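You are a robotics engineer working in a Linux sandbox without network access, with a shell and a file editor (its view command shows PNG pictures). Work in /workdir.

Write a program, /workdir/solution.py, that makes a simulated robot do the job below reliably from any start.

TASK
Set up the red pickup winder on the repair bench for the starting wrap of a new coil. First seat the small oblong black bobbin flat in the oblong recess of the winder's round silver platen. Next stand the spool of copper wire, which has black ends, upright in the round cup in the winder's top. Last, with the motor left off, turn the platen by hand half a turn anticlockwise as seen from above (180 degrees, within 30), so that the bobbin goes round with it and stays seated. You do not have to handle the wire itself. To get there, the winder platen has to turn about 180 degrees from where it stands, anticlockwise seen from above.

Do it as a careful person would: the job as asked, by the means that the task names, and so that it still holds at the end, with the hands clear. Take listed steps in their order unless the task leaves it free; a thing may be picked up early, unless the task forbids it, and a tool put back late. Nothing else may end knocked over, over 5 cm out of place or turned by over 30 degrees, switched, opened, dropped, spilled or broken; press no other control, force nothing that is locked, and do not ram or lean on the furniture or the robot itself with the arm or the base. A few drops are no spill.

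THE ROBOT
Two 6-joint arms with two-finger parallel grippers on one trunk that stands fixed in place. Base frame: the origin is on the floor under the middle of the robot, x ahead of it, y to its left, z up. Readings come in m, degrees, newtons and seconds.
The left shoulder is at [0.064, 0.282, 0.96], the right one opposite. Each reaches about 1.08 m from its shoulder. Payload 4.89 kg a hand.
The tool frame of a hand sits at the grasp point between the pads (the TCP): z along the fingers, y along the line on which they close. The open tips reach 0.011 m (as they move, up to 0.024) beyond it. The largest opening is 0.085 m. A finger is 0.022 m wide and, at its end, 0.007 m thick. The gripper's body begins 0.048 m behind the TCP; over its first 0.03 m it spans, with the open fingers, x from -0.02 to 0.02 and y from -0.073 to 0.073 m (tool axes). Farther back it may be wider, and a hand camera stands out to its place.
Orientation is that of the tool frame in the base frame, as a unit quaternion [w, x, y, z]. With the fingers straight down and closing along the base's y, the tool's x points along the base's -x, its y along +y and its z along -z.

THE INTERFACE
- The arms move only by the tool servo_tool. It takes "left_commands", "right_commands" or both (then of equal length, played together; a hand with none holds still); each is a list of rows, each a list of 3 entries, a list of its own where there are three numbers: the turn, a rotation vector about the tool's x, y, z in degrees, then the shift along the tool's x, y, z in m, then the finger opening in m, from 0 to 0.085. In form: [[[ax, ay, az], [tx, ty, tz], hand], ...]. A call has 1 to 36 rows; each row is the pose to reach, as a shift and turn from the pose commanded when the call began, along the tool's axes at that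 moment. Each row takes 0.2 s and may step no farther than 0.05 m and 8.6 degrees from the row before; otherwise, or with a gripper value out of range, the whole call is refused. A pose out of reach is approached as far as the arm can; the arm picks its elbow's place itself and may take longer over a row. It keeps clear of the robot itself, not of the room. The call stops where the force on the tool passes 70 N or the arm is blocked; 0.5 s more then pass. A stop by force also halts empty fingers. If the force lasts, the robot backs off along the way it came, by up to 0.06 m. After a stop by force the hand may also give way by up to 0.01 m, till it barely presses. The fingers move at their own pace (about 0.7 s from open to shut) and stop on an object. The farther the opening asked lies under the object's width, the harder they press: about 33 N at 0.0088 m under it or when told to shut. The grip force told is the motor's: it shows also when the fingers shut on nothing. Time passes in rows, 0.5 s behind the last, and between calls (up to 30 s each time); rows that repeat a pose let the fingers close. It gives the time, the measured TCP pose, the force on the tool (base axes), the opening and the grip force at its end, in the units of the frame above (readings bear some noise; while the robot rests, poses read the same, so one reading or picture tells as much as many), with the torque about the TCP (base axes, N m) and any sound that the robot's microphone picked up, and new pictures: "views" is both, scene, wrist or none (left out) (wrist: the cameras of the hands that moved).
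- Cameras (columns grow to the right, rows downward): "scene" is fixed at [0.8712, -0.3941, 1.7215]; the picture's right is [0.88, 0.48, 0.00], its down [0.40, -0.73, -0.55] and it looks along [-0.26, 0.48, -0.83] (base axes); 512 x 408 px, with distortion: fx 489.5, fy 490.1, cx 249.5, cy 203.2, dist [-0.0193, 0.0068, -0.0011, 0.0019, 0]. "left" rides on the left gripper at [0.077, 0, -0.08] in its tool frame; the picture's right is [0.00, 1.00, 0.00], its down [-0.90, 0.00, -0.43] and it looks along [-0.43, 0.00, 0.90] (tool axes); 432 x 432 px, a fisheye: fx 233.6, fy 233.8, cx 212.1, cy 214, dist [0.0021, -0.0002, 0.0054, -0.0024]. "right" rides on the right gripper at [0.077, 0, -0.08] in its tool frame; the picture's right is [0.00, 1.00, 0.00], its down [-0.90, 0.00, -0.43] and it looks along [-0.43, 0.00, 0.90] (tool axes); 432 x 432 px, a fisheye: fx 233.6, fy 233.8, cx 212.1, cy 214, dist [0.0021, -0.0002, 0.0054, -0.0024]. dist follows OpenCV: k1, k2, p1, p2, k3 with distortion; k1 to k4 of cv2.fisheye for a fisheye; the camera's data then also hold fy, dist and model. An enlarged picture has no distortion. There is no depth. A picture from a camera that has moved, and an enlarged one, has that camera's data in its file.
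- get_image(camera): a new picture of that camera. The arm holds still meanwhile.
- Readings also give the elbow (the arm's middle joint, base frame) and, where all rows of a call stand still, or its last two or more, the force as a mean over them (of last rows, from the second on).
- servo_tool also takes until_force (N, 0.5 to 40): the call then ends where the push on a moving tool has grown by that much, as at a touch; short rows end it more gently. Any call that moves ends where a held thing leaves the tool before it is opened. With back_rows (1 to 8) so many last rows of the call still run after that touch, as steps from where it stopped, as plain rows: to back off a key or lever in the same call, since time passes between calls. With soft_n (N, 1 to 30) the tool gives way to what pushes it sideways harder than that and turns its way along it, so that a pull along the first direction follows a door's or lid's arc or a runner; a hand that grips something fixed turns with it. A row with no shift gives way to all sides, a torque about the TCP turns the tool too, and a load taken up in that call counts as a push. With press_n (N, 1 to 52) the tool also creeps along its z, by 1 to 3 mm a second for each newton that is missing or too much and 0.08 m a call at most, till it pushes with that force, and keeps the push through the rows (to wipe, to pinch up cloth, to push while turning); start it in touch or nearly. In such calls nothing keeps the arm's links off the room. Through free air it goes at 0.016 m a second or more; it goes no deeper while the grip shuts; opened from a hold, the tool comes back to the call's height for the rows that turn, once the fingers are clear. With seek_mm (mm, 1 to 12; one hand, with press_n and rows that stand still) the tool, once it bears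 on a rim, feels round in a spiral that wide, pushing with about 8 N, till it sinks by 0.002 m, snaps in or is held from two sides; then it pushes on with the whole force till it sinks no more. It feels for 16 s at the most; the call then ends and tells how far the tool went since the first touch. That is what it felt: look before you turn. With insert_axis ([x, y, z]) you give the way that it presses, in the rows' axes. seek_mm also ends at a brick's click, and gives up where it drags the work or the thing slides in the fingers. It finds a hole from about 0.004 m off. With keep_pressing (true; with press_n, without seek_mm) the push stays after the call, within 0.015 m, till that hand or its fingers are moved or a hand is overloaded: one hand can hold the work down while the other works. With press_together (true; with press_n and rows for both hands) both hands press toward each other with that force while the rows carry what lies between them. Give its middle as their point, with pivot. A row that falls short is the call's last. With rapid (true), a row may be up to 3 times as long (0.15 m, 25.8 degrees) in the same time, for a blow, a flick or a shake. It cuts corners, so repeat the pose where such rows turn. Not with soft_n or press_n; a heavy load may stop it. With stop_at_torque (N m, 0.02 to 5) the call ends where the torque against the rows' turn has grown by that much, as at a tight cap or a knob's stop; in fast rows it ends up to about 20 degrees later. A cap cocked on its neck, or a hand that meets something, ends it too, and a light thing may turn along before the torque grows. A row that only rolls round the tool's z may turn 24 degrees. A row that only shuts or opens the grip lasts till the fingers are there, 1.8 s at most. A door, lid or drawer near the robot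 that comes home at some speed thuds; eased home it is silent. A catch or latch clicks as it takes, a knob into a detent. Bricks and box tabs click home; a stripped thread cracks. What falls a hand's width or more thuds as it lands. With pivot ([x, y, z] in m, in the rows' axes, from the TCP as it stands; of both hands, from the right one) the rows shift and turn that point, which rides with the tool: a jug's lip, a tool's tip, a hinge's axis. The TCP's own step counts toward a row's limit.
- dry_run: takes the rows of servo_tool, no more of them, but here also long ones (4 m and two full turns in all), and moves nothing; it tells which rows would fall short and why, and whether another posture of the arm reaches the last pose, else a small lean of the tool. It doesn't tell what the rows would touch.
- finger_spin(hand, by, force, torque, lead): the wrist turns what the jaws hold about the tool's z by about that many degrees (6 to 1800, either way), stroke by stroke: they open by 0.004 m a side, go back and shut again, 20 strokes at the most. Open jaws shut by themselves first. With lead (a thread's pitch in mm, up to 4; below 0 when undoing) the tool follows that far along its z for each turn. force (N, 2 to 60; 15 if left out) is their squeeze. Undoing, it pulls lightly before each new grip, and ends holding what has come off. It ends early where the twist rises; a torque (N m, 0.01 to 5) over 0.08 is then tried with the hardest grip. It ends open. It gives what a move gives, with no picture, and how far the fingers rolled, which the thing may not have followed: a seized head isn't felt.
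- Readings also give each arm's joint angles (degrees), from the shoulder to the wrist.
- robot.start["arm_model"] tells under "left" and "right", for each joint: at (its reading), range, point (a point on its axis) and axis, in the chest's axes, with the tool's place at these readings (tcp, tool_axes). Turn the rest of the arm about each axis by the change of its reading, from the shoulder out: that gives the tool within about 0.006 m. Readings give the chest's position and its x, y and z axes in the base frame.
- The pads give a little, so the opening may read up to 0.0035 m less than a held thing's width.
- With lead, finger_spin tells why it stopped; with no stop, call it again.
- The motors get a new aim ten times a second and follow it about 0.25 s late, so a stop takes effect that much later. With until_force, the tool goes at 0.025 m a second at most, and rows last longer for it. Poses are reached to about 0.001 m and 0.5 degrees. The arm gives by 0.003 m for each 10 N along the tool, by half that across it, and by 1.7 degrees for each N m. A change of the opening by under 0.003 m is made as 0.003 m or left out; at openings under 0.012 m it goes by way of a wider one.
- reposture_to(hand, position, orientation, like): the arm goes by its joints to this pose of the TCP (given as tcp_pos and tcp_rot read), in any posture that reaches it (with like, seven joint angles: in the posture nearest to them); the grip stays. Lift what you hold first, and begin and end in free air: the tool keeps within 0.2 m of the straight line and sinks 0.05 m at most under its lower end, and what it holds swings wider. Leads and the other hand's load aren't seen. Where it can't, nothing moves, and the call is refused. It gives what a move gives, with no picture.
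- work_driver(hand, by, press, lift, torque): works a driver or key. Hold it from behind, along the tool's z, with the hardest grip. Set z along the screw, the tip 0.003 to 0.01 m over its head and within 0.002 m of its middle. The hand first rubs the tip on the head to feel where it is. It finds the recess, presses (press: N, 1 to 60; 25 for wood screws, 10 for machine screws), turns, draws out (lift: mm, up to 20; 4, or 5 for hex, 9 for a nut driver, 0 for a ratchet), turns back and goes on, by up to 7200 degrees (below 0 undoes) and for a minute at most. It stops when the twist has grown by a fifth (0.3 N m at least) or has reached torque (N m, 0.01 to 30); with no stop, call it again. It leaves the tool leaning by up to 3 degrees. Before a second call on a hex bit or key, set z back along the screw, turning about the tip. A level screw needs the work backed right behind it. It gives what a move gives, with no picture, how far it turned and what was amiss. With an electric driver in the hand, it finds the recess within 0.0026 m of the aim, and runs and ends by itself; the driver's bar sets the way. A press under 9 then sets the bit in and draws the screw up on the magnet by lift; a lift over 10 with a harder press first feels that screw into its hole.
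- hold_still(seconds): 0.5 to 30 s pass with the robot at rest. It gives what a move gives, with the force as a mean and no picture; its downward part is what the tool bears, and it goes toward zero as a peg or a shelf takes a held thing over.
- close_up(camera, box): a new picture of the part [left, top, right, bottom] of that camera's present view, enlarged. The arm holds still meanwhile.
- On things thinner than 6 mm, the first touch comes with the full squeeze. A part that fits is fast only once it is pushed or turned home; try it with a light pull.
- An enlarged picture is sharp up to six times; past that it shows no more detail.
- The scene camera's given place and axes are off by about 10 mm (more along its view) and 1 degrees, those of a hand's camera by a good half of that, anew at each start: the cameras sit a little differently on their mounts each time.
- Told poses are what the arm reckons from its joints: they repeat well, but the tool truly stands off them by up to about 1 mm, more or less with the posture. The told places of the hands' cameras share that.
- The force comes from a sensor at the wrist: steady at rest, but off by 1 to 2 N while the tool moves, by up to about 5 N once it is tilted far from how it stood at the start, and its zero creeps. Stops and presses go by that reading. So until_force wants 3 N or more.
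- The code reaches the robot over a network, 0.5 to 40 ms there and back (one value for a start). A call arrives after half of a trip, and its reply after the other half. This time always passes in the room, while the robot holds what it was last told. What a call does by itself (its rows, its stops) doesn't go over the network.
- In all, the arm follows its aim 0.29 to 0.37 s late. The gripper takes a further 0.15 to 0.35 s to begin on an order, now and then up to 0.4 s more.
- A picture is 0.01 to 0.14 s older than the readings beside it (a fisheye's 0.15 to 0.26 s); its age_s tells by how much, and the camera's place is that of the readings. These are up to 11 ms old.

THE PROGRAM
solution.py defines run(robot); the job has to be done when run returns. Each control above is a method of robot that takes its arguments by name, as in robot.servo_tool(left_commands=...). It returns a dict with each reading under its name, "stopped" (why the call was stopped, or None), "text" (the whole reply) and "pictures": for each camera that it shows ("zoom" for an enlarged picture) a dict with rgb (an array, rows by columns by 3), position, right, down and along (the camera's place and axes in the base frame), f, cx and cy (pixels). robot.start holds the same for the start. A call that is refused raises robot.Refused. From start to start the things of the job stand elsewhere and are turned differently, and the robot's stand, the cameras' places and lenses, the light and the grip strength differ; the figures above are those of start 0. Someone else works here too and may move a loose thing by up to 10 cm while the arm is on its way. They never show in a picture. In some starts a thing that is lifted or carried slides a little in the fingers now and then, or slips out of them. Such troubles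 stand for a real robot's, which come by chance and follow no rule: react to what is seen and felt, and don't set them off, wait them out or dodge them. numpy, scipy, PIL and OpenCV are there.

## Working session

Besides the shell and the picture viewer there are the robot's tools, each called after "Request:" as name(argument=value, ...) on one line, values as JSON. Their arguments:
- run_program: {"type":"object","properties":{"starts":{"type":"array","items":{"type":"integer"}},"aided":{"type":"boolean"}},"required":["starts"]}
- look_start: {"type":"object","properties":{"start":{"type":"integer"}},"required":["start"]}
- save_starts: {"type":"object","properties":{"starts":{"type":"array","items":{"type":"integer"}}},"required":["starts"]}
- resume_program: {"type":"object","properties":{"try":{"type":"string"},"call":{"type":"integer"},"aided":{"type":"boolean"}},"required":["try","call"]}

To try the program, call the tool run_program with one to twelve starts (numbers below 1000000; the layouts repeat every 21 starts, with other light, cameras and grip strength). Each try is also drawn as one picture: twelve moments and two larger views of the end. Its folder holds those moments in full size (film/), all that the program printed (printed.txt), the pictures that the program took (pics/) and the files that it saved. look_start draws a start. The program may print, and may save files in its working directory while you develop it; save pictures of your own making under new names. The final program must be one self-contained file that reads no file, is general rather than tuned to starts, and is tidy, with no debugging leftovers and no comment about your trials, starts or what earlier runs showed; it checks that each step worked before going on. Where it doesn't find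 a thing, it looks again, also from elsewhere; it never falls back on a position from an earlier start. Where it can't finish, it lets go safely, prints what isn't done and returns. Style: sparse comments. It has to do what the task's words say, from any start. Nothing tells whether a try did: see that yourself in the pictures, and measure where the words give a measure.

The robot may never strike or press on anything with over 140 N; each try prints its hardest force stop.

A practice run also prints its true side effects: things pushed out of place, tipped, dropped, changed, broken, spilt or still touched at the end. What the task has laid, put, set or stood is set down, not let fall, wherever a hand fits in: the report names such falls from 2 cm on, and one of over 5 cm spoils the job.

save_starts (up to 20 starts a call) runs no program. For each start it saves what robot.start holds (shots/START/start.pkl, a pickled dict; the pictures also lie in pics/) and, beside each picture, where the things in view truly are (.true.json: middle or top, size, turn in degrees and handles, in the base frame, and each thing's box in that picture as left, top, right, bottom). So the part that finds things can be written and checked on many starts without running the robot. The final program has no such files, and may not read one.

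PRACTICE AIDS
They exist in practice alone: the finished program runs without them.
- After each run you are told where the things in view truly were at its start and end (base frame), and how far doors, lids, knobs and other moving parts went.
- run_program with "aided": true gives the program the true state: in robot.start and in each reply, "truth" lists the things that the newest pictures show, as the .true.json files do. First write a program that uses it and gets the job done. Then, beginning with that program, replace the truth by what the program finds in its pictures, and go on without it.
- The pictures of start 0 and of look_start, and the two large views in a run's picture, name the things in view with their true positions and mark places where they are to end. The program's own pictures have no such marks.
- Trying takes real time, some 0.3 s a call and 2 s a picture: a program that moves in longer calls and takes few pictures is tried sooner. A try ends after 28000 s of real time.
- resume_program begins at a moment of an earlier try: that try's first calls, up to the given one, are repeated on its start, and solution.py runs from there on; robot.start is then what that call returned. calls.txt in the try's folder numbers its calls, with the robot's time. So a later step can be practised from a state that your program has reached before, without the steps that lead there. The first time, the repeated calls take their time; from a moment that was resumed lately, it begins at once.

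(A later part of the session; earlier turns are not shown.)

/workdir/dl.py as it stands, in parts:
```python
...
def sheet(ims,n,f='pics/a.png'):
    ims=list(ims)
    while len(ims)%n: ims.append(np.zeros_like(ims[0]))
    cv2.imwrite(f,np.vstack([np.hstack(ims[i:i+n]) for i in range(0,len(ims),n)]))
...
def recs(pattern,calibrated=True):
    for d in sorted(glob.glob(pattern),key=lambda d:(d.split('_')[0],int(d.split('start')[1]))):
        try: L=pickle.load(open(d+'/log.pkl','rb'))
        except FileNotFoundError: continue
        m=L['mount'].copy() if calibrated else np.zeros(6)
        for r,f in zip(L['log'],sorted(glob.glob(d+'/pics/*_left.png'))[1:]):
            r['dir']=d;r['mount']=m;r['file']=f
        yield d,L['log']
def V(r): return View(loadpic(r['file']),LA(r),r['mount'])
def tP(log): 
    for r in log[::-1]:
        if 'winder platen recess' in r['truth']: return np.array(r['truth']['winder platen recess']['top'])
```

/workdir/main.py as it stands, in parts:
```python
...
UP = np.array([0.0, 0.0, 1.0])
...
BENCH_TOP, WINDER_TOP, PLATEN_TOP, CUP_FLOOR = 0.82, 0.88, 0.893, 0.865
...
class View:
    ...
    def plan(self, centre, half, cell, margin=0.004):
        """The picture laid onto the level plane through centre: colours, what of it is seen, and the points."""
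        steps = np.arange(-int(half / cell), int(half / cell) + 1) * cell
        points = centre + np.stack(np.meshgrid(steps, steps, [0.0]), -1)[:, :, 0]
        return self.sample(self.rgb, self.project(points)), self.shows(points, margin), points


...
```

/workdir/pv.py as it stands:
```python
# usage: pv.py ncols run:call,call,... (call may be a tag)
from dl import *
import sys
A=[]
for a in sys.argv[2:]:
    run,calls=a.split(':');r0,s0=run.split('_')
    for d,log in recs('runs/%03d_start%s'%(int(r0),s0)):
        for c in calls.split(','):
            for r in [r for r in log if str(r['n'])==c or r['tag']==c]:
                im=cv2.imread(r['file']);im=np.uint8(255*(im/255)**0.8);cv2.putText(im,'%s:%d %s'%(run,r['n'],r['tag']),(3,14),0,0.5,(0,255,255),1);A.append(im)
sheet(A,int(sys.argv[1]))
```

Request:
run_program(starts=[21,22,23,24,26,30,33,36], aided=true)

```text
start 21: the program ran to its end; ended at 348 s after 149 calls; force stops 0; side effects: coil wire tipped; copper wire spool was let fall 2 cm into its place; picture: runs/015_start21/film.png
truly, at the start (base frame, m): pickup bobbin middle [0.41, -0.037, 0.829], turned -11.0 degrees; winder platen recess top [0.9, 0.125, 0.893], turned -90.0 degrees; copper wire spool middle [0.587, -0.089, 0.847], turned -65.0 degrees; winder spool cup top [0.925, -0.025, 0.865], turned -90.0 degrees; winder platen middle [0.9, 0.125, 0.89], turned to -0.0 degrees (shut 0.0, open 360.0); yellow patch cable second jack middle [0.54, 0.21, 0.827], turned -1.0 degrees; yellow patch cable first jack middle [0.585, 0.21, 0.827], turned -1.0 degrees; cable tester test button middle [0.658, 0.332, 0.868], slid to -0.0 (shut 0.0, open 0.002); rechargeable aa cell middle [0.671, 0.221, 0.848], turned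 -90.0 degrees; rechargeable aa cell middle [0.671, 0.257, 0.848], turned -90.0 degrees; alkaline aa cell middle [0.671, 0.185, 0.848], turned -90.0 degrees; green patch cable middle [0.562, 0.339, 0.823]; nine volt battery middle [0.671, 0.149, 0.846], turned -90.0 degrees; yellow patch cable middle [0.562, 0.088, 0.823]; six v six valve middle [0.719, 0.199, 0.865], turned -90.0 degrees; nine volt battery middle [0.671, 0.113, 0.846], turned -90.0 degrees
truly, at the end (base frame, m): pickup bobbin middle [0.487, 0.106, 0.829], turned 93.0 degrees; winder platen recess top [0.894, 0.125, 0.893], turned -60.0 degrees; copper wire spool middle [0.959, -0.023, 0.902], turned -77.0 degrees; winder spool cup top [0.921, -0.024, 0.865], turned -89.0 degrees; winder platen middle [0.894, 0.125, 0.89], turned to 29.1 degrees (shut 0.0, open 360.0); pickup winder reset button middle [0.799, 0.094, 0.883], slid to -0.0 (shut 0.0, open 0.002); pickup winder middle [0.87, 0.065, 0.867], turned -89.0 degrees; pickup winder speed knob middle [0.815, 0.024, 0.888], turned to 0.0 degrees (shut 0.0, open 270.0); pickup winder run switch middle [0.812, -0.046, 0.885], turned to -7.0 degrees (shut -7.0, open 7.0); six v six valve middle [0.719, 0.199, 0.865], turned -90.0 degrees; valve tester test button middle [0.845, 0.32, 0.893], slid to -0.0 (shut 0.0, open 0.002); two hundred twenty microfarad capacitor middle [0.719, 0.141, 0.837], turned -90.0 degrees; wah inductor middle [0.719, 0.112, 0.835], turned -90.0 degrees; four hundred seventy microfarad capacitor middle [0.719, 0.17, 0.837], turned -90.0 degrees; el eighty-four valve middle [0.719, 0.228, 0.86], turned -90.0 degrees; pickup winder plug middle [1.088, 0.015, 0.95], turned -90.0 degrees
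truly, parts that move: winder platen turns from 0 (shut) to 360 (open) degrees: -0 at the start, -0 to 29.3 on the way, 29.1 at the end; cable tester test button slides from 0 (shut) to 2 (open) mm: -0 at the start, -0 to -0 on the way, -0 at the end; pickup winder reset button slides from 0 (shut) to 2 (open) mm: -0 at the start, -0 to -0 on the way, -0 at the end; pickup winder speed knob turns from 0 (shut) to 270 (open) degrees: 0 at the start, 0 to 0 on the way, 0 at the end; pickup winder run switch turns from -7 (shut) to 7 (open) degrees: -7 at the start, -7 to -7 on the way, -7 at the end; valve tester test button slides from 0 (shut) to 2 (open) mm: -0 at the start, -0 to -0 on the way, -0 at the end; valve tester needle turns from 0 (shut) to 84 (open) degrees: 0 at the start, 0 to 0 on the way, 0 at the end; component tester test button slides from 0 (shut) to 2 (open) mm: -0 at the start, -0 to -0 on the way, -0 at the end

start 22: the program ran to its end; ended at 232 s after 119 calls; force stops 0; side effects: coil wire tipped; copper wire spool was let fall 4 cm into its place; picture: runs/015_start22/film.png
truly, at the start (base frame, m): pickup bobbin middle [0.495, 0.109, 0.829], turned -105.0 degrees; winder platen recess top [0.95, 0.075, 0.893], turned -90.0 degrees; copper wire spool middle [0.711, -0.103, 0.847], turned -108.0 degrees; winder spool cup top [0.975, -0.075, 0.865], turned -90.0 degrees; winder platen middle [0.95, 0.075, 0.89], turned to -0.0 degrees (shut 0.0, open 360.0); green patch cable middle [0.612, 0.289, 0.823]; yellow patch cable second jack middle [0.59, 0.16, 0.827], turned -1.0 degrees; cable tester test button middle [0.708, 0.282, 0.868], slid to -0.0 (shut 0.0, open 0.002); green patch cable second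 jack middle [0.59, 0.41, 0.827], turned -179.0 degrees; yellow patch cable first jack middle [0.635, 0.16, 0.827], turned -1.0 degrees; green patch cable first jack middle [0.635, 0.41, 0.827], turned -1.0 degrees; rechargeable aa cell middle [0.721, 0.207, 0.848], turned -90.0 degrees; rechargeable aa cell middle [0.721, 0.171, 0.848], turned -90.0 degrees; cable tester middle [0.73, 0.32, 0.842], turned -90.0 degrees; alkaline aa cell middle [0.721, 0.135, 0.848], turned -90.0 degrees; component tester test button middle [0.672, 0.46, 0.851], slid to -0.0 (shut 0.0, open 0.002)
truly, at the end (base frame, m): pickup bobbin middle [0.7, 0.004, 0.829], turned -154.0 degrees; winder platen recess top [0.95, 0.075, 0.893], turned -90.0 degrees; copper wire spool middle [0.971, -0.058, 0.899], turned 172.0 degrees; winder spool cup top [0.975, -0.075, 0.865], turned -90.0 degrees; winder platen middle [0.95, 0.075, 0.89], turned to -0.0 degrees (shut 0.0, open 360.0); pickup winder reset button middle [0.855, 0.045, 0.883], slid to -0.0 (shut 0.0, open 0.002); pickup winder speed knob middle [0.87, -0.025, 0.888], turned to 0.0 degrees (shut 0.0, open 270.0); pickup winder middle [0.925, 0.015, 0.867], turned -90.0 degrees; six v six valve middle [0.769, 0.149, 0.865], turned -90.0 degrees; two hundred twenty microfarad capacitor middle [0.769, 0.091, 0.837], turned -90.0 degrees; four hundred seventy microfarad capacitor middle [0.769, 0.12, 0.837], turned -90.0 degrees; wah inductor middle [0.769, 0.062, 0.835], turned -90.0 degrees; el eighty-four valve middle [0.769, 0.178, 0.86], turned -90.0 degrees; valve tester test button middle [0.895, 0.27, 0.893], slid to -0.0 (shut 0.0, open 0.002); pickup winder run switch middle [0.865, -0.095, 0.885], turned to -7.0 degrees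 (shut -7.0, open 7.0); nine volt battery middle [0.721, 0.099, 0.846], turned -90.0 degrees
truly, parts that move: winder platen turns from 0 (shut) to 360 (open) degrees: -0 at the start, -0 to -0 on the way, -0 at the end; cable tester test button slides from 0 (shut) to 2 (open) mm: -0 at the start, -0 to -0 on the way, -0 at the end; component tester test button slides from 0 (shut) to 2 (open) mm: -0 at the start, -0 to -0 on the way, -0 at the end; pickup winder reset button slides from 0 (shut) to 2 (open) mm: -0 at the start, -0 to -0 on the way, -0 at the end; pickup winder speed knob turns from 0 (shut) to 270 (open) degrees: 0 at the start, 0 to 0 on the way, 0 at the end; valve tester test button slides from 0 (shut) to 2 (open) mm: -0 at the start, -0 to -0 on the way, -0 at the end; pickup winder run switch turns from -7 (shut) to 7 (open) degrees: -7 at the start, -7 to -7 on the way, -7 at the end; valve tester needle turns from 0 (shut) to 84 (open) degrees: 0 at the start, 0 to 0 on the way, 0 at the end

start 23: the program ran to its end; ended at 257 s after 135 calls; force stops 0; side effects: none; picture: runs/015_start23/film.png
truly, at the start (base frame, m): pickup bobbin middle [0.433, 0.155, 0.829], turned -172.0 degrees; winder platen recess top [0.9, 0.025, 0.893], turned -90.0 degrees; copper wire spool middle [0.288, -0.194, 0.847], turned 98.0 degrees; winder spool cup top [0.925, -0.125, 0.865], turned -90.0 degrees; winder platen middle [0.9, 0.025, 0.89], turned to -0.0 degrees (shut 0.0, open 360.0); pickup winder run switch middle [0.815, -0.145, 0.885], turned to -7.0 degrees (shut -7.0, open 7.0); cable tester test button middle [0.658, 0.232, 0.868], slid to -0.0 (shut 0.0, open 0.002); pickup winder speed knob middle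 [0.82, -0.075, 0.888], turned to 0.0 degrees (shut 0.0, open 270.0); green patch cable middle [0.562, 0.239, 0.823]; rechargeable aa cell middle [0.671, 0.157, 0.848], turned -90.0 degrees; yellow patch cable middle [0.562, -0.012, 0.823]; yellow patch cable second jack middle [0.54, 0.11, 0.827], turned -1.0 degrees; rechargeable aa cell middle [0.671, 0.121, 0.848], turned -90.0 degrees; yellow patch cable first jack middle [0.585, 0.11, 0.827], turned -1.0 degrees; nine volt battery middle [0.671, 0.013, 0.846], turned -90.0 degrees; alkaline aa cell middle [0.671, 0.085, 0.848], turned -90.0 degrees
truly, at the end (base frame, m): pickup bobbin middle [0.694, -0.044, 0.829], turned 66.0 degrees; winder platen recess top [0.9, 0.025, 0.893], turned -90.0 degrees; copper wire spool middle [0.926, -0.124, 0.899], turned 105.0 degrees; winder spool cup top [0.925, -0.125, 0.865], turned -90.0 degrees; winder platen middle [0.9, 0.025, 0.89], turned to 0.0 degrees (shut 0.0, open 360.0); pickup winder reset button middle [0.805, -0.005, 0.883], slid to -0.0 (shut 0.0, open 0.002); pickup winder speed knob middle [0.82, -0.075, 0.888], turned to 0.0 degrees (shut 0.0, open 270.0); pickup winder middle [0.875, -0.035, 0.867], turned -90.0 degrees; six v six valve middle [0.719, 0.099, 0.865], turned -90.0 degrees; two hundred twenty microfarad capacitor middle [0.719, 0.041, 0.837], turned -90.0 degrees; wah inductor middle [0.719, 0.012, 0.835], turned -90.0 degrees; four hundred seventy microfarad capacitor middle [0.719, 0.07, 0.837], turned -90.0 degrees; pickup winder run switch middle [0.815, -0.145, 0.885], turned to -7.0 degrees (shut -7.0, open 7.0); el eighty-four valve middle [0.719, 0.128, 0.86], turned -90.0 degrees; valve tester test button middle [0.845,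 0.22, 0.893], slid to -0.0 (shut 0.0, open 0.002); nine volt battery middle [0.671, 0.013, 0.846], turned -90.0 degrees
truly, parts that move: winder platen turns from 0 (shut) to 360 (open) degrees: -0 at the start, -0 to -0 on the way, 0 at the end; pickup winder run switch turns from -7 (shut) to 7 (open) degrees: -7 at the start, -7 to -7 on the way, -7 at the end; cable tester test button slides from 0 (shut) to 2 (open) mm: -0 at the start, -0 to -0 on the way, -0 at the end; pickup winder speed knob turns from 0 (shut) to 270 (open) degrees: 0 at the start, 0 to 0 on the way, 0 at the end; pickup winder reset button slides from 0 (shut) to 2 (open) mm: -0 at the start, -0 to -0 on the way, -0 at the end; valve tester test button slides from 0 (shut) to 2 (open) mm: -0 at the start, -0 to -0 on the way, -0 at the end; valve tester needle turns from 0 (shut) to 84 (open) degrees: 0 at the start, 0 to 0 on the way, 0 at the end; component tester test button slides from 0 (shut) to 2 (open) mm: -0 at the start, -0 to -0 on the way, -0 at the end

start 24: the program ran to its end; ended at 110 s after 59 calls; force stops 0; side effects: coil wire tipped; coil wire was dropped, not set down; copper wire spool was let fall 9 cm into its place; picture: runs/015_start24/film.png
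truly, at the start (base frame, m): pickup bobbin middle [0.328, -0.094, 0.829], turned 45.0 degrees; winder platen recess top [0.85, 0.075, 0.893], turned -90.0 degrees; copper wire spool middle [0.617, -0.073, 0.847], turned -59.0 degrees; winder spool cup top [0.875, -0.075, 0.865], turned -90.0 degrees; winder platen middle [0.85, 0.075, 0.89], turned to -0.0 degrees (shut 0.0, open 360.0); rechargeable aa cell middle [0.621, 0.171, 0.848], turned -90.0 degrees; cable tester test button middle [0.608, 0.282, 0.868], slid to -0.0 (shut 0.0, open 0.002); alkaline aa cell middle [0.621, 0.135, 0.848], turned -90.0 degrees; rechargeable aa cell middle [0.621, 0.207, 0.848], turned -90.0 degrees; six v six valve middle [0.669, 0.149, 0.865], turned -90.0 degrees; nine volt battery middle [0.621, 0.099, 0.846], turned -90.0 degrees; yellow patch cable first jack middle [0.535, 0.16, 0.827], turned -1.0 degrees; el eighty-four valve middle [0.669, 0.178, 0.86], turned -90.0 degrees; yellow patch cable second jack middle [0.49, 0.16, 0.827], turned -1.0 degrees; nine volt battery middle [0.621, 0.063, 0.846], turned -90.0 degrees; twelve ax seven valve middle [0.669, 0.207, 0.85], turned -90.0 degrees
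truly, at the end (base frame, m): pickup bobbin middle [0.681, -0.013, 0.829], turned 148.0 degrees; winder platen recess top [0.85, 0.075, 0.893], turned -90.0 degrees; copper wire spool middle [0.661, -0.094, 0.847], turned -66.0 degrees; winder spool cup top [0.875, -0.075, 0.865], turned -90.0 degrees; winder platen middle [0.85, 0.075, 0.89], turned to -0.0 degrees (shut 0.0, open 360.0); pickup winder speed knob middle [0.77, -0.025, 0.888], turned to 0.0 degrees (shut 0.0, open 270.0); pickup winder run switch middle [0.765, -0.095, 0.885], turned to -7.0 degrees (shut -7.0, open 7.0); pickup winder reset button middle [0.755, 0.045, 0.883], slid to -0.0 (shut 0.0, open 0.002); nine volt battery middle [0.621, 0.063, 0.846], turned -90.0 degrees; wah inductor middle [0.669, 0.062, 0.835], turned -90.0 degrees; nine volt battery middle [0.621, 0.099, 0.846], turned -90.0 degrees; two hundred twenty microfarad capacitor middle [0.669, 0.091, 0.837], turned -90.0 degrees; alkaline aa cell middle [0.621, 0.135, 0.848], turned -90.0 degrees; yellow patch cable middle [0.512, 0.038, 0.823]; four hundred seventy microfarad capacitor middle [0.669, 0.12, 0.837], turned -90.0 degrees; six v six valve middle [0.669, 0.149, 0.865], turned -90.0 degrees
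truly, parts that move: winder platen turns from 0 (shut) to 360 (open) degrees: -0 at the start, -0 to -0 on the way, -0 at the end; cable tester test button slides from 0 (shut) to 2 (open) mm: -0 at the start, -0 to -0 on the way, -0 at the end; pickup winder reset button slides from 0 (shut) to 2 (open) mm: -0 at the start, -0 to -0 on the way, -0 at the end; pickup winder speed knob turns from 0 (shut) to 270 (open) degrees: 0 at the start, 0 to 0 on the way, 0 at the end; pickup winder run switch turns from -7 (shut) to 7 (open) degrees: -7 at the start, -7 to -7 on the way, -7 at the end; valve tester test button slides from 0 (shut) to 2 (open) mm: -0 at the start, -0 to -0 on the way, -0 at the end; valve tester needle turns from 0 (shut) to 84 (open) degrees: 0 at the start, 0 to 0 on the way, 0 at the end

start 26: the program ran to its end; ended at 189 s after 95 calls; force stops 0; side effects: coil wire tipped; coil wire was dropped, not set down; copper wire spool was let fall 6 cm into its place; picture: runs/015_start26/film.png
truly, at the start (base frame, m): pickup bobbin middle [0.371, 0.27, 0.829], turned -162.0 degrees; winder platen recess top [0.9, 0.125, 0.893], turned -90.0 degrees; copper wire spool middle [0.448, -0.06, 0.847], turned -68.0 degrees; winder spool cup top [0.925, -0.025, 0.865], turned -90.0 degrees; winder platen middle [0.9, 0.125, 0.89], turned to -0.0 degrees (shut 0.0, open 360.0); component tester clamp lever middle [0.705, 0.485, 0.88], turned to 0.0 degrees (shut 0.0, open 70.0); cable tester test button middle [0.658, 0.332, 0.868], slid to -0.0 (shut 0.0, open 0.002); component tester test button middle [0.622, 0.51, 0.851], slid to -0.0 (shut 0.0, open 0.002); green patch cable first jack middle [0.585, 0.46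, 0.827], turned 0.0 degrees; cable tester middle [0.68, 0.37, 0.842], turned -90.0 degrees; green patch cable second jack middle [0.54, 0.46, 0.827], turned -179.0 degrees; component tester middle [0.66, 0.51, 0.834], turned -90.0 degrees; green patch cable middle [0.562, 0.339, 0.823]; rechargeable aa cell middle [0.671, 0.257, 0.848], turned -90.0 degrees; valve tester type knob middle [0.845, 0.41, 0.898], turned to 0.0 degrees (shut 0.0, open 270.0); valve tester power switch middle [0.845, 0.48, 0.895], turned to -7.0 degrees (shut -7.0, open 7.0)
truly, at the end (base frame, m): pickup bobbin middle [0.762, 0.097, 0.829], turned -91.0 degrees; winder platen recess top [0.9, 0.125, 0.893], turned -90.0 degrees; copper wire spool middle [0.626, 0.011, 0.847], turned -14.0 degrees; winder spool cup top [0.925, -0.025, 0.865], turned -90.0 degrees; winder platen middle [0.9, 0.125, 0.89], turned to -0.0 degrees (shut 0.0, open 360.0); nine volt battery middle [0.671, 0.113, 0.846], turned -90.0 degrees; nine volt battery middle [0.671, 0.149, 0.846], turned -90.0 degrees; alkaline aa cell middle [0.671, 0.185, 0.848], turned -90.0 degrees; yellow patch cable middle [0.562, 0.088, 0.823]; wah inductor middle [0.719, 0.112, 0.835], turned -90.0 degrees; two hundred twenty microfarad capacitor middle [0.719, 0.141, 0.837], turned -90.0 degrees; pickup winder reset button middle [0.805, 0.095, 0.883], slid to -0.0 (shut 0.0, open 0.002); six v six valve middle [0.719, 0.199, 0.865], turned -90.0 degrees; four hundred seventy microfarad capacitor middle [0.719, 0.17, 0.837], turned -90.0 degrees; pickup winder speed knob middle [0.82, 0.025, 0.888], turned to 0.0 degrees (shut 0.0, open 270.0); rechargeable aa cell middle [0.671, 0.221, 0.848], turned -90.0 degrees
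truly, parts that move: winder platen turns from 0 (shut) to 360 (open) degrees: -0 at the start, -0 to -0 on the way, -0 at the end; component tester clamp lever turns from 0 (shut) to 70 (open) degrees: 0 at the start, 0 to 0 on the way, 0 at the end; cable tester test button slides from 0 (shut) to 2 (open) mm: -0 at the start, -0 to -0 on the way, -0 at the end; component tester test button slides from 0 (shut) to 2 (open) mm: -0 at the start, -0 to -0 on the way, -0 at the end; valve tester type knob turns from 0 (shut) to 270 (open) degrees: 0 at the start, 0 to 0 on the way, 0 at the end; valve tester power switch turns from -7 (shut) to 7 (open) degrees: -7 at the start, -7 to -7 on the way, -7 at the end; pickup winder reset button slides from 0 (shut) to 2 (open) mm: -0 at the start, -0 to -0 on the way, -0 at the end; pickup winder speed knob turns from 0 (shut) to 270 (open) degrees: 0 at the start, 0 to 0 on the way, 0 at the end

start 30: the program ran to its end; ended at 215 s after 96 calls; force stops 0; side effects: coil wire tipped; bobbin was dropped, not set down; copper wire spool was let fall 3 cm into its place; picture: runs/015_start30/film.png
truly, at the start (base frame, m): pickup bobbin middle [0.321, -0.115, 0.829], turned -67.0 degrees; winder platen recess top [0.85, 0.025, 0.893], turned -90.0 degrees; copper wire spool middle [0.422, 0.051, 0.847], turned 43.0 degrees; winder spool cup top [0.875, -0.125, 0.865], turned -90.0 degrees; winder platen middle [0.85, 0.025, 0.89], turned to -0.0 degrees (shut 0.0, open 360.0); cable tester test button middle [0.608, 0.232, 0.868], slid to -0.0 (shut 0.0, open 0.002); pickup winder run switch middle [0.765, -0.145, 0.885], turned to -7.0 degrees (shut -7.0, open 7.0); rechargeable aa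 cell middle [0.621, 0.157, 0.848], turned -90.0 degrees; rechargeable aa cell middle [0.621, 0.121, 0.848], turned -90.0 degrees; alkaline aa cell middle [0.621, 0.085, 0.848], turned -90.0 degrees; el eighty-four valve middle [0.669, 0.128, 0.86], turned -90.0 degrees; six v six valve middle [0.669, 0.099, 0.865], turned -90.0 degrees; yellow patch cable first jack middle [0.535, 0.11, 0.827], turned -1.0 degrees; twelve ax seven valve middle [0.669, 0.157, 0.85], turned -90.0 degrees; green patch cable middle [0.512, 0.239, 0.823]; yellow patch cable second jack middle [0.49, 0.11, 0.827], turned -1.0 degrees
truly, at the end (base frame, m): pickup bobbin middle [0.689, -0.071, 0.829], turned -129.0 degrees; winder platen recess top [0.85, 0.025, 0.893], turned -90.0 degrees; copper wire spool middle [0.909, -0.129, 0.902], turned 89.0 degrees; winder spool cup top [0.875, -0.125, 0.865], turned -90.0 degrees; winder platen middle [0.85, 0.025, 0.89], turned to 0.0 degrees (shut 0.0, open 360.0); pickup winder reset button middle [0.755, -0.005, 0.883], slid to -0.0 (shut 0.0, open 0.002); pickup winder speed knob middle [0.77, -0.075, 0.888], turned to 0.0 degrees (shut 0.0, open 270.0); pickup winder middle [0.825, -0.035, 0.867], turned -90.0 degrees; pickup winder run switch middle [0.765, -0.145, 0.885], turned to -7.0 degrees (shut -7.0, open 7.0); six v six valve middle [0.669, 0.099, 0.865], turned -90.0 degrees; two hundred twenty microfarad capacitor middle [0.669, 0.041, 0.837], turned -90.0 degrees; wah inductor middle [0.669, 0.012, 0.835], turned -90.0 degrees; valve tester test button middle [0.795, 0.22, 0.893], slid to -0.0 (shut 0.0, open 0.002); four hundred seventy microfarad capacitor middle [0.669, 0.07, 0.837], turned -90.0 degrees; el eighty-four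 valve middle [0.669, 0.128, 0.86], turned -90.0 degrees; pickup winder plug middle [1.038, -0.085, 0.95], turned -90.0 degrees
truly, parts that move: winder platen turns from 0 (shut) to 360 (open) degrees: -0 at the start, -0 to -0 on the way, 0 at the end; cable tester test button slides from 0 (shut) to 2 (open) mm: -0 at the start, -0 to -0 on the way, -0 at the end; pickup winder run switch turns from -7 (shut) to 7 (open) degrees: -7 at the start, -7 to -7 on the way, -7 at the end; pickup winder reset button slides from 0 (shut) to 2 (open) mm: -0 at the start, -0 to -0 on the way, -0 at the end; pickup winder speed knob turns from 0 (shut) to 270 (open) degrees: 0 at the start, 0 to 0 on the way, 0 at the end; valve tester test button slides from 0 (shut) to 2 (open) mm: -0 at the start, -0 to -0 on the way, -0 at the end; valve tester needle turns from 0 (shut) to 84 (open) degrees: 0 at the start, 0 to 0 on the way, 0 at the end

start 33: the program ran to its end; ended at 156 s after 78 calls; force stops 0; side effects: coil wire tipped; copper wire spool was let fall 4 cm into its place; picture: runs/015_start33/film.png
truly, at the start (base frame, m): pickup bobbin middle [0.466, -0.134, 0.829], turned 136.0 degrees; winder platen recess top [0.9, 0.075, 0.893], turned -90.0 degrees; copper wire spool middle [0.469, -0.016, 0.847], turned -8.0 degrees; winder spool cup top [0.925, -0.075, 0.865], turned -90.0 degrees; winder platen middle [0.9, 0.075, 0.89], turned to -0.0 degrees (shut 0.0, open 360.0); yellow patch cable second jack middle [0.54, 0.16, 0.827], turned -1.0 degrees; yellow patch cable first jack middle [0.585, 0.16, 0.827], turned -1.0 degrees; rechargeable aa cell middle [0.671, 0.171, 0.848], turned -90.0 degrees; cable tester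 test button middle [0.658, 0.282, 0.868], slid to -0.0 (shut 0.0, open 0.002); alkaline aa cell middle [0.671, 0.135, 0.848], turned -90.0 degrees; rechargeable aa cell middle [0.671, 0.207, 0.848], turned -90.0 degrees; nine volt battery middle [0.671, 0.099, 0.846], turned -90.0 degrees; six v six valve middle [0.719, 0.149, 0.865], turned -90.0 degrees; green patch cable middle [0.562, 0.289, 0.823]; nine volt battery middle [0.671, 0.063, 0.846], turned -90.0 degrees; el eighty-four valve middle [0.719, 0.178, 0.86], turned -90.0 degrees
truly, at the end (base frame, m): pickup bobbin middle [0.782, 0.0, 0.889], turned -111.0 degrees; winder platen recess top [0.9, 0.075, 0.893], turned -90.0 degrees; copper wire spool middle [0.906, -0.116, 0.902], turned 167.0 degrees; winder spool cup top [0.925, -0.075, 0.865], turned -90.0 degrees; winder platen middle [0.9, 0.075, 0.89], turned to 0.0 degrees (shut 0.0, open 360.0); pickup winder speed knob middle [0.82, -0.025, 0.888], turned to 0.0 degrees (shut 0.0, open 270.0); pickup winder reset button middle [0.805, 0.045, 0.883], slid to -0.0 (shut 0.0, open 0.002); pickup winder run switch middle [0.815, -0.095, 0.885], turned to -7.0 degrees (shut -7.0, open 7.0); pickup winder middle [0.875, 0.015, 0.867], turned -90.0 degrees; wah inductor middle [0.719, 0.062, 0.835], turned -90.0 degrees; pickup winder plug middle [1.088, -0.035, 0.95], turned -90.0 degrees; two hundred twenty microfarad capacitor middle [0.719, 0.091, 0.837], turned -90.0 degrees; nine volt battery middle [0.671, 0.063, 0.846], turned -90.0 degrees; six v six valve middle [0.719, 0.149, 0.865], turned -90.0 degrees; four hundred seventy microfarad capacitor middle [0.719, 0.12, 0.837], turned -90.0 degrees; pickup winder cord middle [1.046, -0.038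, 0.852]
truly, parts that move: winder platen turns from 0 (shut) to 360 (open) degrees: -0 at the start, -0 to -0 on the way, 0 at the end; cable tester test button slides from 0 (shut) to 2 (open) mm: -0 at the start, -0 to -0 on the way, -0 at the end; pickup winder reset button slides from 0 (shut) to 2 (open) mm: -0 at the start, -0 to -0 on the way, -0 at the end; pickup winder speed knob turns from 0 (shut) to 270 (open) degrees: 0 at the start, 0 to 0.1 on the way, 0 at the end; pickup winder run switch turns from -7 (shut) to 7 (open) degrees: -7 at the start, -7 to -7 on the way, -7 at the end; valve tester test button slides from 0 (shut) to 2 (open) mm: -0 at the start, -0 to -0 on the way, -0 at the end; valve tester needle turns from 0 (shut) to 84 (open) degrees: 0 at the start, 0 to 0 on the way, 0 at the end

start 36: the program ran to its end; ended at 200 s after 95 calls; force stops 0; side effects: coil wire tipped; picture: runs/015_start36/film.png
truly, at the start (base frame, m): pickup bobbin middle [0.375, -0.091, 0.829], turned 35.0 degrees; winder platen recess top [0.9, 0.125, 0.893], turned -90.0 degrees; copper wire spool middle [0.489, 0.019, 0.847], turned -157.0 degrees; winder spool cup top [0.925, -0.025, 0.865], turned -90.0 degrees; winder platen middle [0.9, 0.125, 0.89], turned to -0.0 degrees (shut 0.0, open 360.0); yellow patch cable second jack middle [0.54, 0.21, 0.827], turned -1.0 degrees; yellow patch cable first jack middle [0.585, 0.21, 0.827], turned -1.0 degrees; alkaline aa cell middle [0.671, 0.185, 0.848], turned -90.0 degrees; rechargeable aa cell middle [0.671, 0.221, 0.848], turned -90.0 degrees; cable tester test button middle [0.658, 0.332, 0.868], slid to -0.0 (shut 0.0, open 0.002); nine volt battery middle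 [0.671, 0.149, 0.846], turned -90.0 degrees; rechargeable aa cell middle [0.671, 0.257, 0.848], turned -90.0 degrees; nine volt battery middle [0.671, 0.113, 0.846], turned -90.0 degrees; six v six valve middle [0.719, 0.199, 0.865], turned -90.0 degrees; yellow patch cable middle [0.562, 0.088, 0.823]; el eighty-four valve middle [0.719, 0.228, 0.86], turned -90.0 degrees
truly, at the end (base frame, m): pickup bobbin middle [0.692, 0.005, 0.829], turned 44.0 degrees; winder platen recess top [0.9, 0.125, 0.893], turned -90.0 degrees; copper wire spool middle [0.939, -0.021, 0.899], turned -107.0 degrees; winder spool cup top [0.925, -0.025, 0.865], turned -90.0 degrees; winder platen middle [0.9, 0.125, 0.89], turned to -0.0 degrees (shut 0.0, open 360.0); pickup winder reset button middle [0.805, 0.095, 0.883], slid to -0.0 (shut 0.0, open 0.002); pickup winder speed knob middle [0.82, 0.025, 0.888], turned to 0.0 degrees (shut 0.0, open 270.0); pickup winder middle [0.875, 0.065, 0.867], turned -90.0 degrees; six v six valve middle [0.719, 0.199, 0.865], turned -90.0 degrees; two hundred twenty microfarad capacitor middle [0.719, 0.141, 0.837], turned -90.0 degrees; pickup winder run switch middle [0.815, -0.045, 0.885], turned to -7.0 degrees (shut -7.0, open 7.0); wah inductor middle [0.719, 0.112, 0.835], turned -90.0 degrees; four hundred seventy microfarad capacitor middle [0.719, 0.17, 0.837], turned -90.0 degrees; valve tester test button middle [0.845, 0.32, 0.893], slid to -0.0 (shut 0.0, open 0.002); el eighty-four valve middle [0.719, 0.228, 0.86], turned -90.0 degrees; nine volt battery middle [0.671, 0.113, 0.846], turned -90.0 degrees
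truly, parts that move: winder platen turns from 0 (shut) to 360 (open) degrees: -0 at the start, -0 to -0 on the way, -0 at the end; cable tester test button slides from 0 (shut) to 2 (open) mm: -0 at the start, -0 to -0 on the way, -0 at the end; pickup winder reset button slides from 0 (shut) to 2 (open) mm: -0 at the start, -0 to -0 on the way, -0 at the end; pickup winder speed knob turns from 0 (shut) to 270 (open) degrees: 0 at the start, 0 to 0 on the way, 0 at the end; pickup winder run switch turns from -7 (shut) to 7 (open) degrees: -7 at the start, -7 to -7 on the way, -7 at the end; valve tester test button slides from 0 (shut) to 2 (open) mm: -0 at the start, -0 to -0 on the way, -0 at the end; valve tester needle turns from 0 (shut) to 84 (open) degrees: 0 at the start, 0 to 0 on the way, 0 at the end
```

```bash
cd /workdir; for s in 21 22 23 24 26 30 33 36; do echo == $s; grep "DROP\|LANDED\|trouble\|Error" runs/015_start$s/out.txt | grep -v "not in the fingers" | cut -c1-120; done
```

```text
== 21
DROP bobbin [-0.035  0.014  0.058]
LANDED bobbin [-0.034 -0.007  0.901] yaw 104.0 tilt 0 call 38
DROP bobbin [-0.034  0.012  0.064]
LANDED bobbin [-0.035 -0.003  0.901] yaw 95.0 tilt 0 call 66
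trouble the arm fell short
LANDED bobbin [-0.411 -0.02   0.829] yaw 93.0 tilt 0 call 94
DROP spool [-0.137 -0.09   0.062]
LANDED spool [-0.167 -0.115  0.847] yaw -71.0 tilt 0 call 111
DROP spool [ 0.004 -0.142  0.063]
LANDED spool [-0.038 -0.13   0.907] yaw -139.0 tilt 0 call 130
DROP spool [ 0.027 -0.15   0.063]
LANDED spool [ 0.061 -0.149  0.902] yaw -77.0 tilt 90 call 147
== 22
DROP bobbin [-0.043 -0.007  0.057]
LANDED bobbin [-0.457 -0.013  0.829] yaw -104.0 tilt 0 call 38
DROP bobbin [-0.171 -0.092  0.048]
LANDED bobbin [-0.179 -0.113  0.829] yaw -101.0 tilt 0 call 55
trouble the hand has no room at the bobbin
LANDED bobbin [-0.179 -0.113  0.829] yaw -101.0 tilt 0 call 61
DROP spool [-0.131 -0.106  0.075]
LANDED spool [-0.199 -0.128  0.847] yaw -115.0 tilt 0 call 78
DROP spool [-0.133 -0.075  0.075]
LANDED spool [-0.251 -0.116  0.847] yaw -75.0 tilt 0 call 98
DROP spool [ 0.028 -0.15   0.058]
LANDED spool [ 0.025 -0.133  0.899] yaw 172.0 tilt 71 call 117
== 23
DROP bobbin [-0.084 -0.072  0.057]
LANDED bobbin [-0.476  0.062  0.829] yaw -158.0 tilt 0 call 42
DROP bobbin [-0.154 -0.083  0.05 ]
LANDED bobbin [-0.466 -0.03   0.829] yaw -109.0 tilt 0 call 59
DROP bobbin [-0.111 -0.095  0.057]
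LANDED bobbin [-0.203 -0.07   0.829] yaw 66.0 tilt 180 call 77
DROP spool [ 0.028 -0.151  0.078]
LANDED spool [ 0.028 -0.152  0.892] yaw 112.0 tilt 0 call 97
LANDED spool [ 0.028 -0.153  0.892] yaw 112.0 tilt 0 call 115
LANDED spool [ 0.029 -0.15   0.899] yaw 105.0 tilt 17 call 133
== 24
DROP bobbin [-0.061 -0.017  0.058]
LANDED bobbin [-0.167 -0.088  0.829] yaw 148.0 tilt 180 call 38
DROP spool [-0.088 -0.111  0.075]
LANDED spool [-0.187 -0.169  0.847] yaw -66.0 tilt 90 call 57
== 26
DROP bobbin [-0.072 -0.034  0.057]
LANDED bobbin [-0.136 -0.028  0.829] yaw -91.0 tilt 180 call 38
DROP spool [-0.159 -0.129  0.056]
LANDED spool [-0.288 -0.157  0.847] yaw -37.0 tilt 0 call 57
DROP spool [ 0.012 -0.145  0.064]
LANDED spool [-0.182 -0.131  0.847] yaw -41.0 tilt 0 call 74
DROP spool [-0.098 -0.109  0.074]
LANDED spool [-0.272 -0.114  0.847] yaw -14.0 tilt 180 call 93
== 30
DROP bobbin [-0.138 -0.096  0.083]
LANDED bobbin [-0.166 -0.116  0.829] yaw 55.0 tilt 0 call 39
LANDED bobbin [-0.167 -0.116  0.829] yaw 56.0 tilt 0 call 58
DROP bobbin [-0.133 -0.091  0.056]
LANDED bobbin [-0.159 -0.095  0.829] yaw -129.0 tilt 0 call 76
DROP spool [ 0.029 -0.15   0.058]
LANDED spool [ 0.061 -0.153  0.902] yaw 89.0 tilt 90 call 94
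== 33
LANDED bobbin [-0.442 -0.182  0.829] yaw 166.0 tilt 0 call 40
DROP bobbin [-0.073 -0.04   0.058]
LANDED bobbin [-0.118 -0.077  0.889] yaw -112.0 tilt 180 call 57
DROP spool [-0.04  -0.121  0.075]
LANDED spool [ 0.005 -0.193  0.902] yaw 167.0 tilt 90 call 76
== 36
LANDED bobbin [-0.513 -0.151  0.829] yaw 36.0 tilt 0 call 38
DROP bobbin [-0.194 -0.152  0.036]
LANDED bobbin [-0.208 -0.164  0.829] yaw -112.0 tilt 0 call 56
DROP bobbin [-0.182 -0.107  0.038]
LANDED bobbin [-0.207 -0.119  0.829] yaw 44.0 tilt 0 call 75
DROP spool [ 0.026 -0.15   0.059]
LANDED spool [ 0.04  -0.145  0.899] yaw -107.0 tilt 73 call 93
```

```bash
cd /workdir && sed -n '/call 38/,/call 94/p' runs/015_start21/out.txt | cut -c1-150; echo; sed -n '/call 97/,$p' runs/015_start23/out.txt | cut -c1-150; python pv.py 4 15_21:38,66,147 15_22:117 15_24:38 15_26:38,93 15_33:57,76 15_30:39 15_24:57 15_23:133
```

```text
LANDED bobbin [-0.034 -0.007  0.901] yaw 104.0 tilt 0 call 38
[40] spot bobbin [0.36 0.46 0.07 0.09]
[42] spot bobbin [0.21 0.15 0.21]
[44] spot bobbin [0.25 0.22 0.26 0.22]
[46] spot bobbin [0.33 0.29 0.08]
[48] spot bobbin [0.15 0.29 0.35 0.17 0.06]
[50] spot bobbin [0.32 0.3  0.18]
[50] found bobbin err [-0.  -0.4 -7. ] dyaw 0.2 tilt 0 at [0.864 0.119 0.901]
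  [56] stop: stopped in row 7 (left hand): the force on the tool changed by as much as was asked; the c
[60] picked bobbin [-76.  50.] 0.0158
[61] hold 5.8 pitch -0.0 [ 11.8  -1.6 -25.1] 0.0158 err [-1.1  0.7 -0. ] dyaw 0.5 tilt 0 at [0.862 0.118 0.922]
DROP bobbin [-0.034  0.012  0.064]
trouble the bobbin is not in the fingers
LANDED bobbin [-0.035 -0.003  0.901] yaw 95.0 tilt 0 call 66
[68] spot bobbin [0.39 0.52 0.17 0.16]
[70] spot bobbin [0.21 0.22]
[72] spot bobbin [0.27 0.27 0.27 0.25 0.22]
[74] spot bobbin [0.31 0.31 0.13]
[76] spot bobbin [0.21 0.29 0.41 0.09]
[78] spot bobbin [0.28 0.3  0.19]
[78] found bobbin err [ 0.   0.6 -7. ] dyaw 0.7 tilt 0 at [0.863 0.123 0.901]
trouble the arm fell short
  [89] stop: stopped in row 27 (left hand): the force on the tool changed by as much as was asked; the 
[89] touch: corner 830.8 bottom 820.1
[92] set aside
LANDED bobbin [-0.411 -0.02   0.829] yaw 93.0 tilt 0 call 94

LANDED spool [ 0.028 -0.152  0.892] yaw 112.0 tilt 0 call 97
[99] found spool err [-2.6  3.  20. ] dyaw 0.0 tilt 0 at [ 0.925 -0.126  0.892]
[108] picked spool [-45.  50.] 0.0536
[109] hold 20.2 pitch 0.0 [  0.4   0.3 -39.2] 0.0536 err [-1.3  1.6  0.7] dyaw 0.0 tilt 0 at [ 0.925 -0.127  0.913]
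  [110] stop: stopped in row 25 (left hand): the force on the tool changed by as much as was asked; the 
[110] touch: corner 907.9 bottom 865.6
LANDED spool [ 0.028 -0.153  0.892] yaw 112.0 tilt 0 call 115
[117] found spool err [-2.4  2.8 20. ] dyaw 0.0 tilt 0 at [ 0.925 -0.127  0.892]
[126] picked spool [-45.  50.] 0.0536
[127] hold 19.4 pitch -0.0 [  0.2   0.2 -38.4] 0.0536 err [-1.5  1.   0.7] dyaw 0.0 tilt 0 at [ 0.926 -0.127  0.914]
  [128] stop: stopped in row 10 (left hand): the force on the tool changed by as much as was asked; the 
[128] touch: corner 922.4 bottom 880.8
LANDED spool [ 0.029 -0.15   0.899] yaw 105.0 tilt 17 call 133
platen 0.0 calls 135
```

View /workdir/pics/a.png

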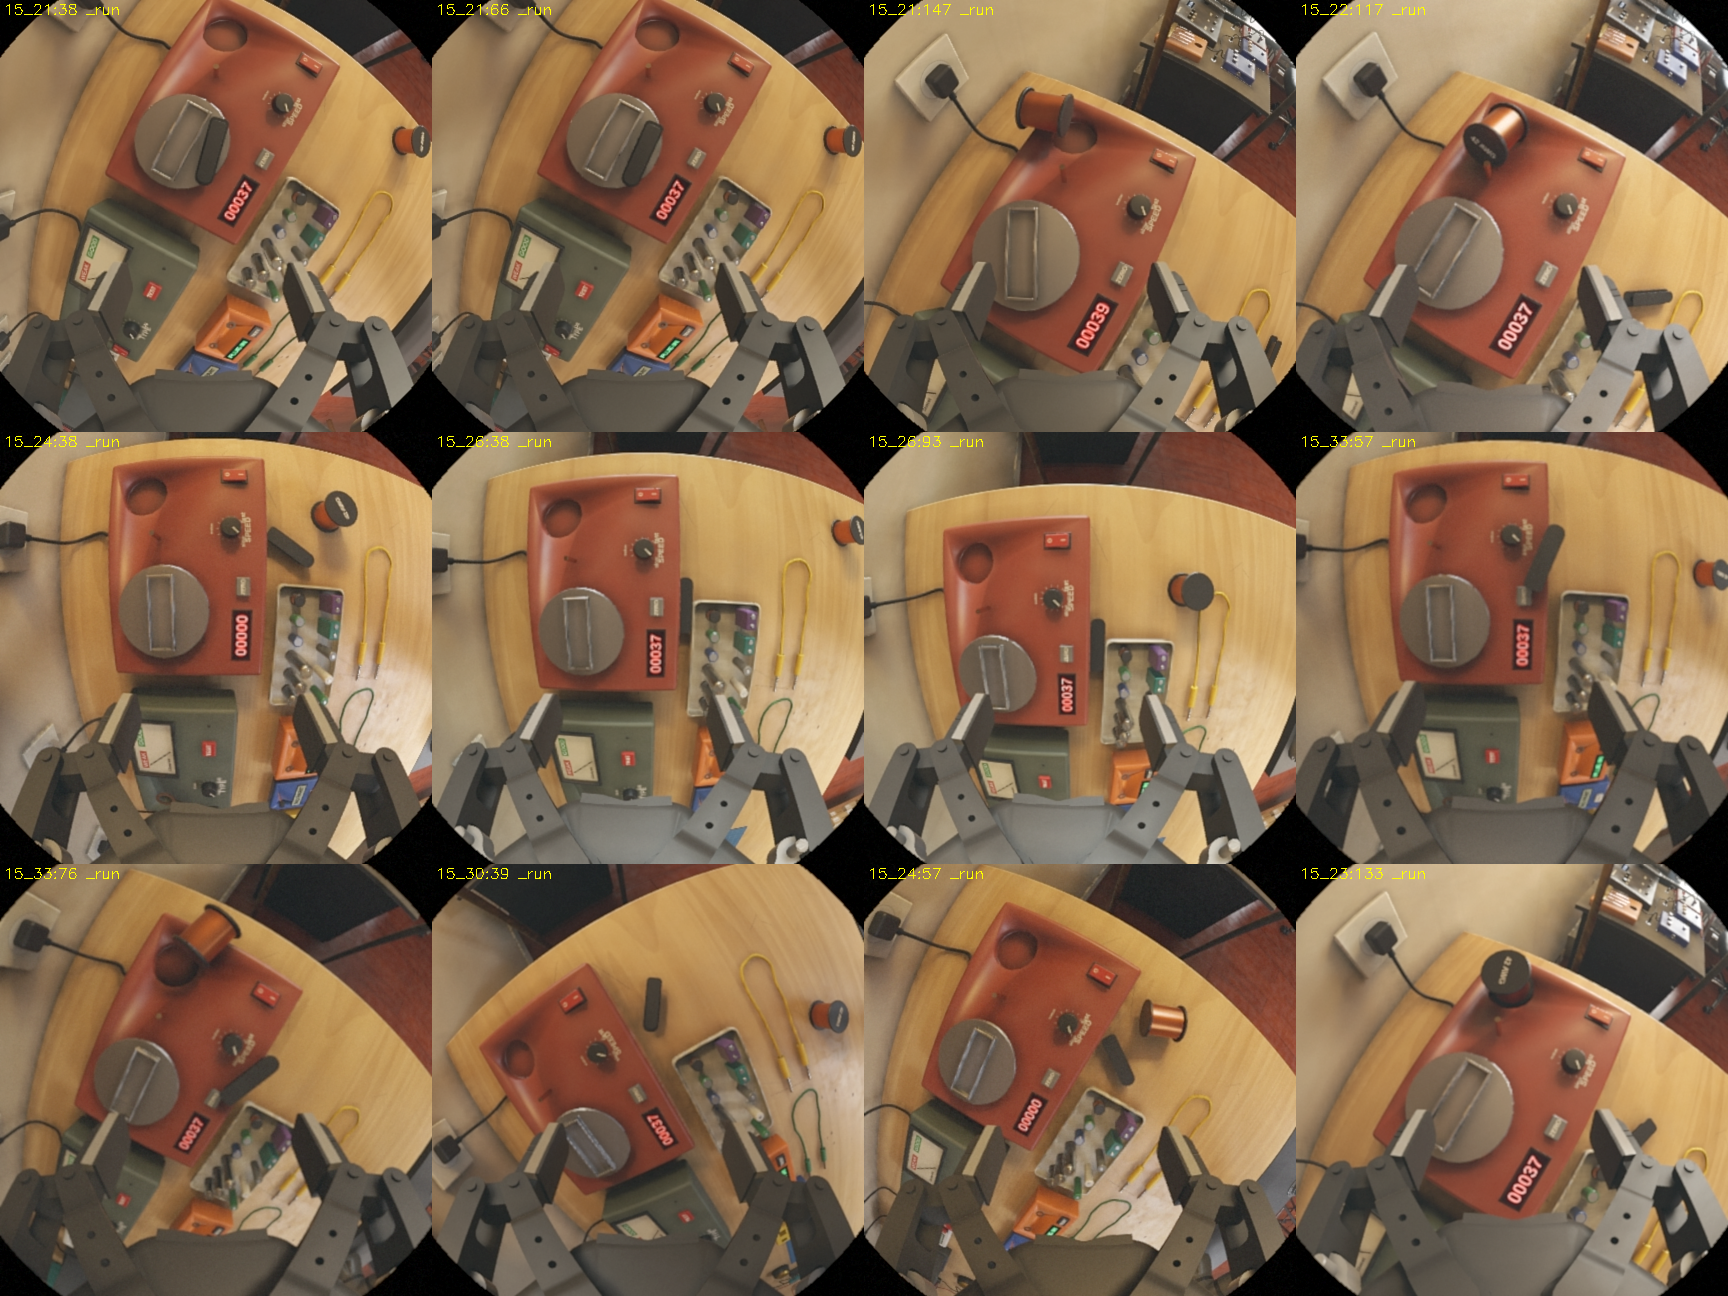

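```bash
cd /workdir && cat > t14.py <<'E'
from dl import *
A=[]
for d,log in list(recs('runs/01[234]*')):
    P=tP(log)*[1,1,0]+PLATEN_TOP*UP
    for tag in ('turn','is_seated'):
        rs=[r for r in log if r['tag']==tag and (tag=='turn' or abs(r['pose'][4]+25)<3)]
        if rs:
            v=V(rs[0]);rgb,seen,pts=v.plan(P+0.012*UP,0.07,0.0012)
            A.append(np.uint8(rgb[...,::-1]))
sheet(A,12)
E
python t14.py
```

```text
(no output)
```

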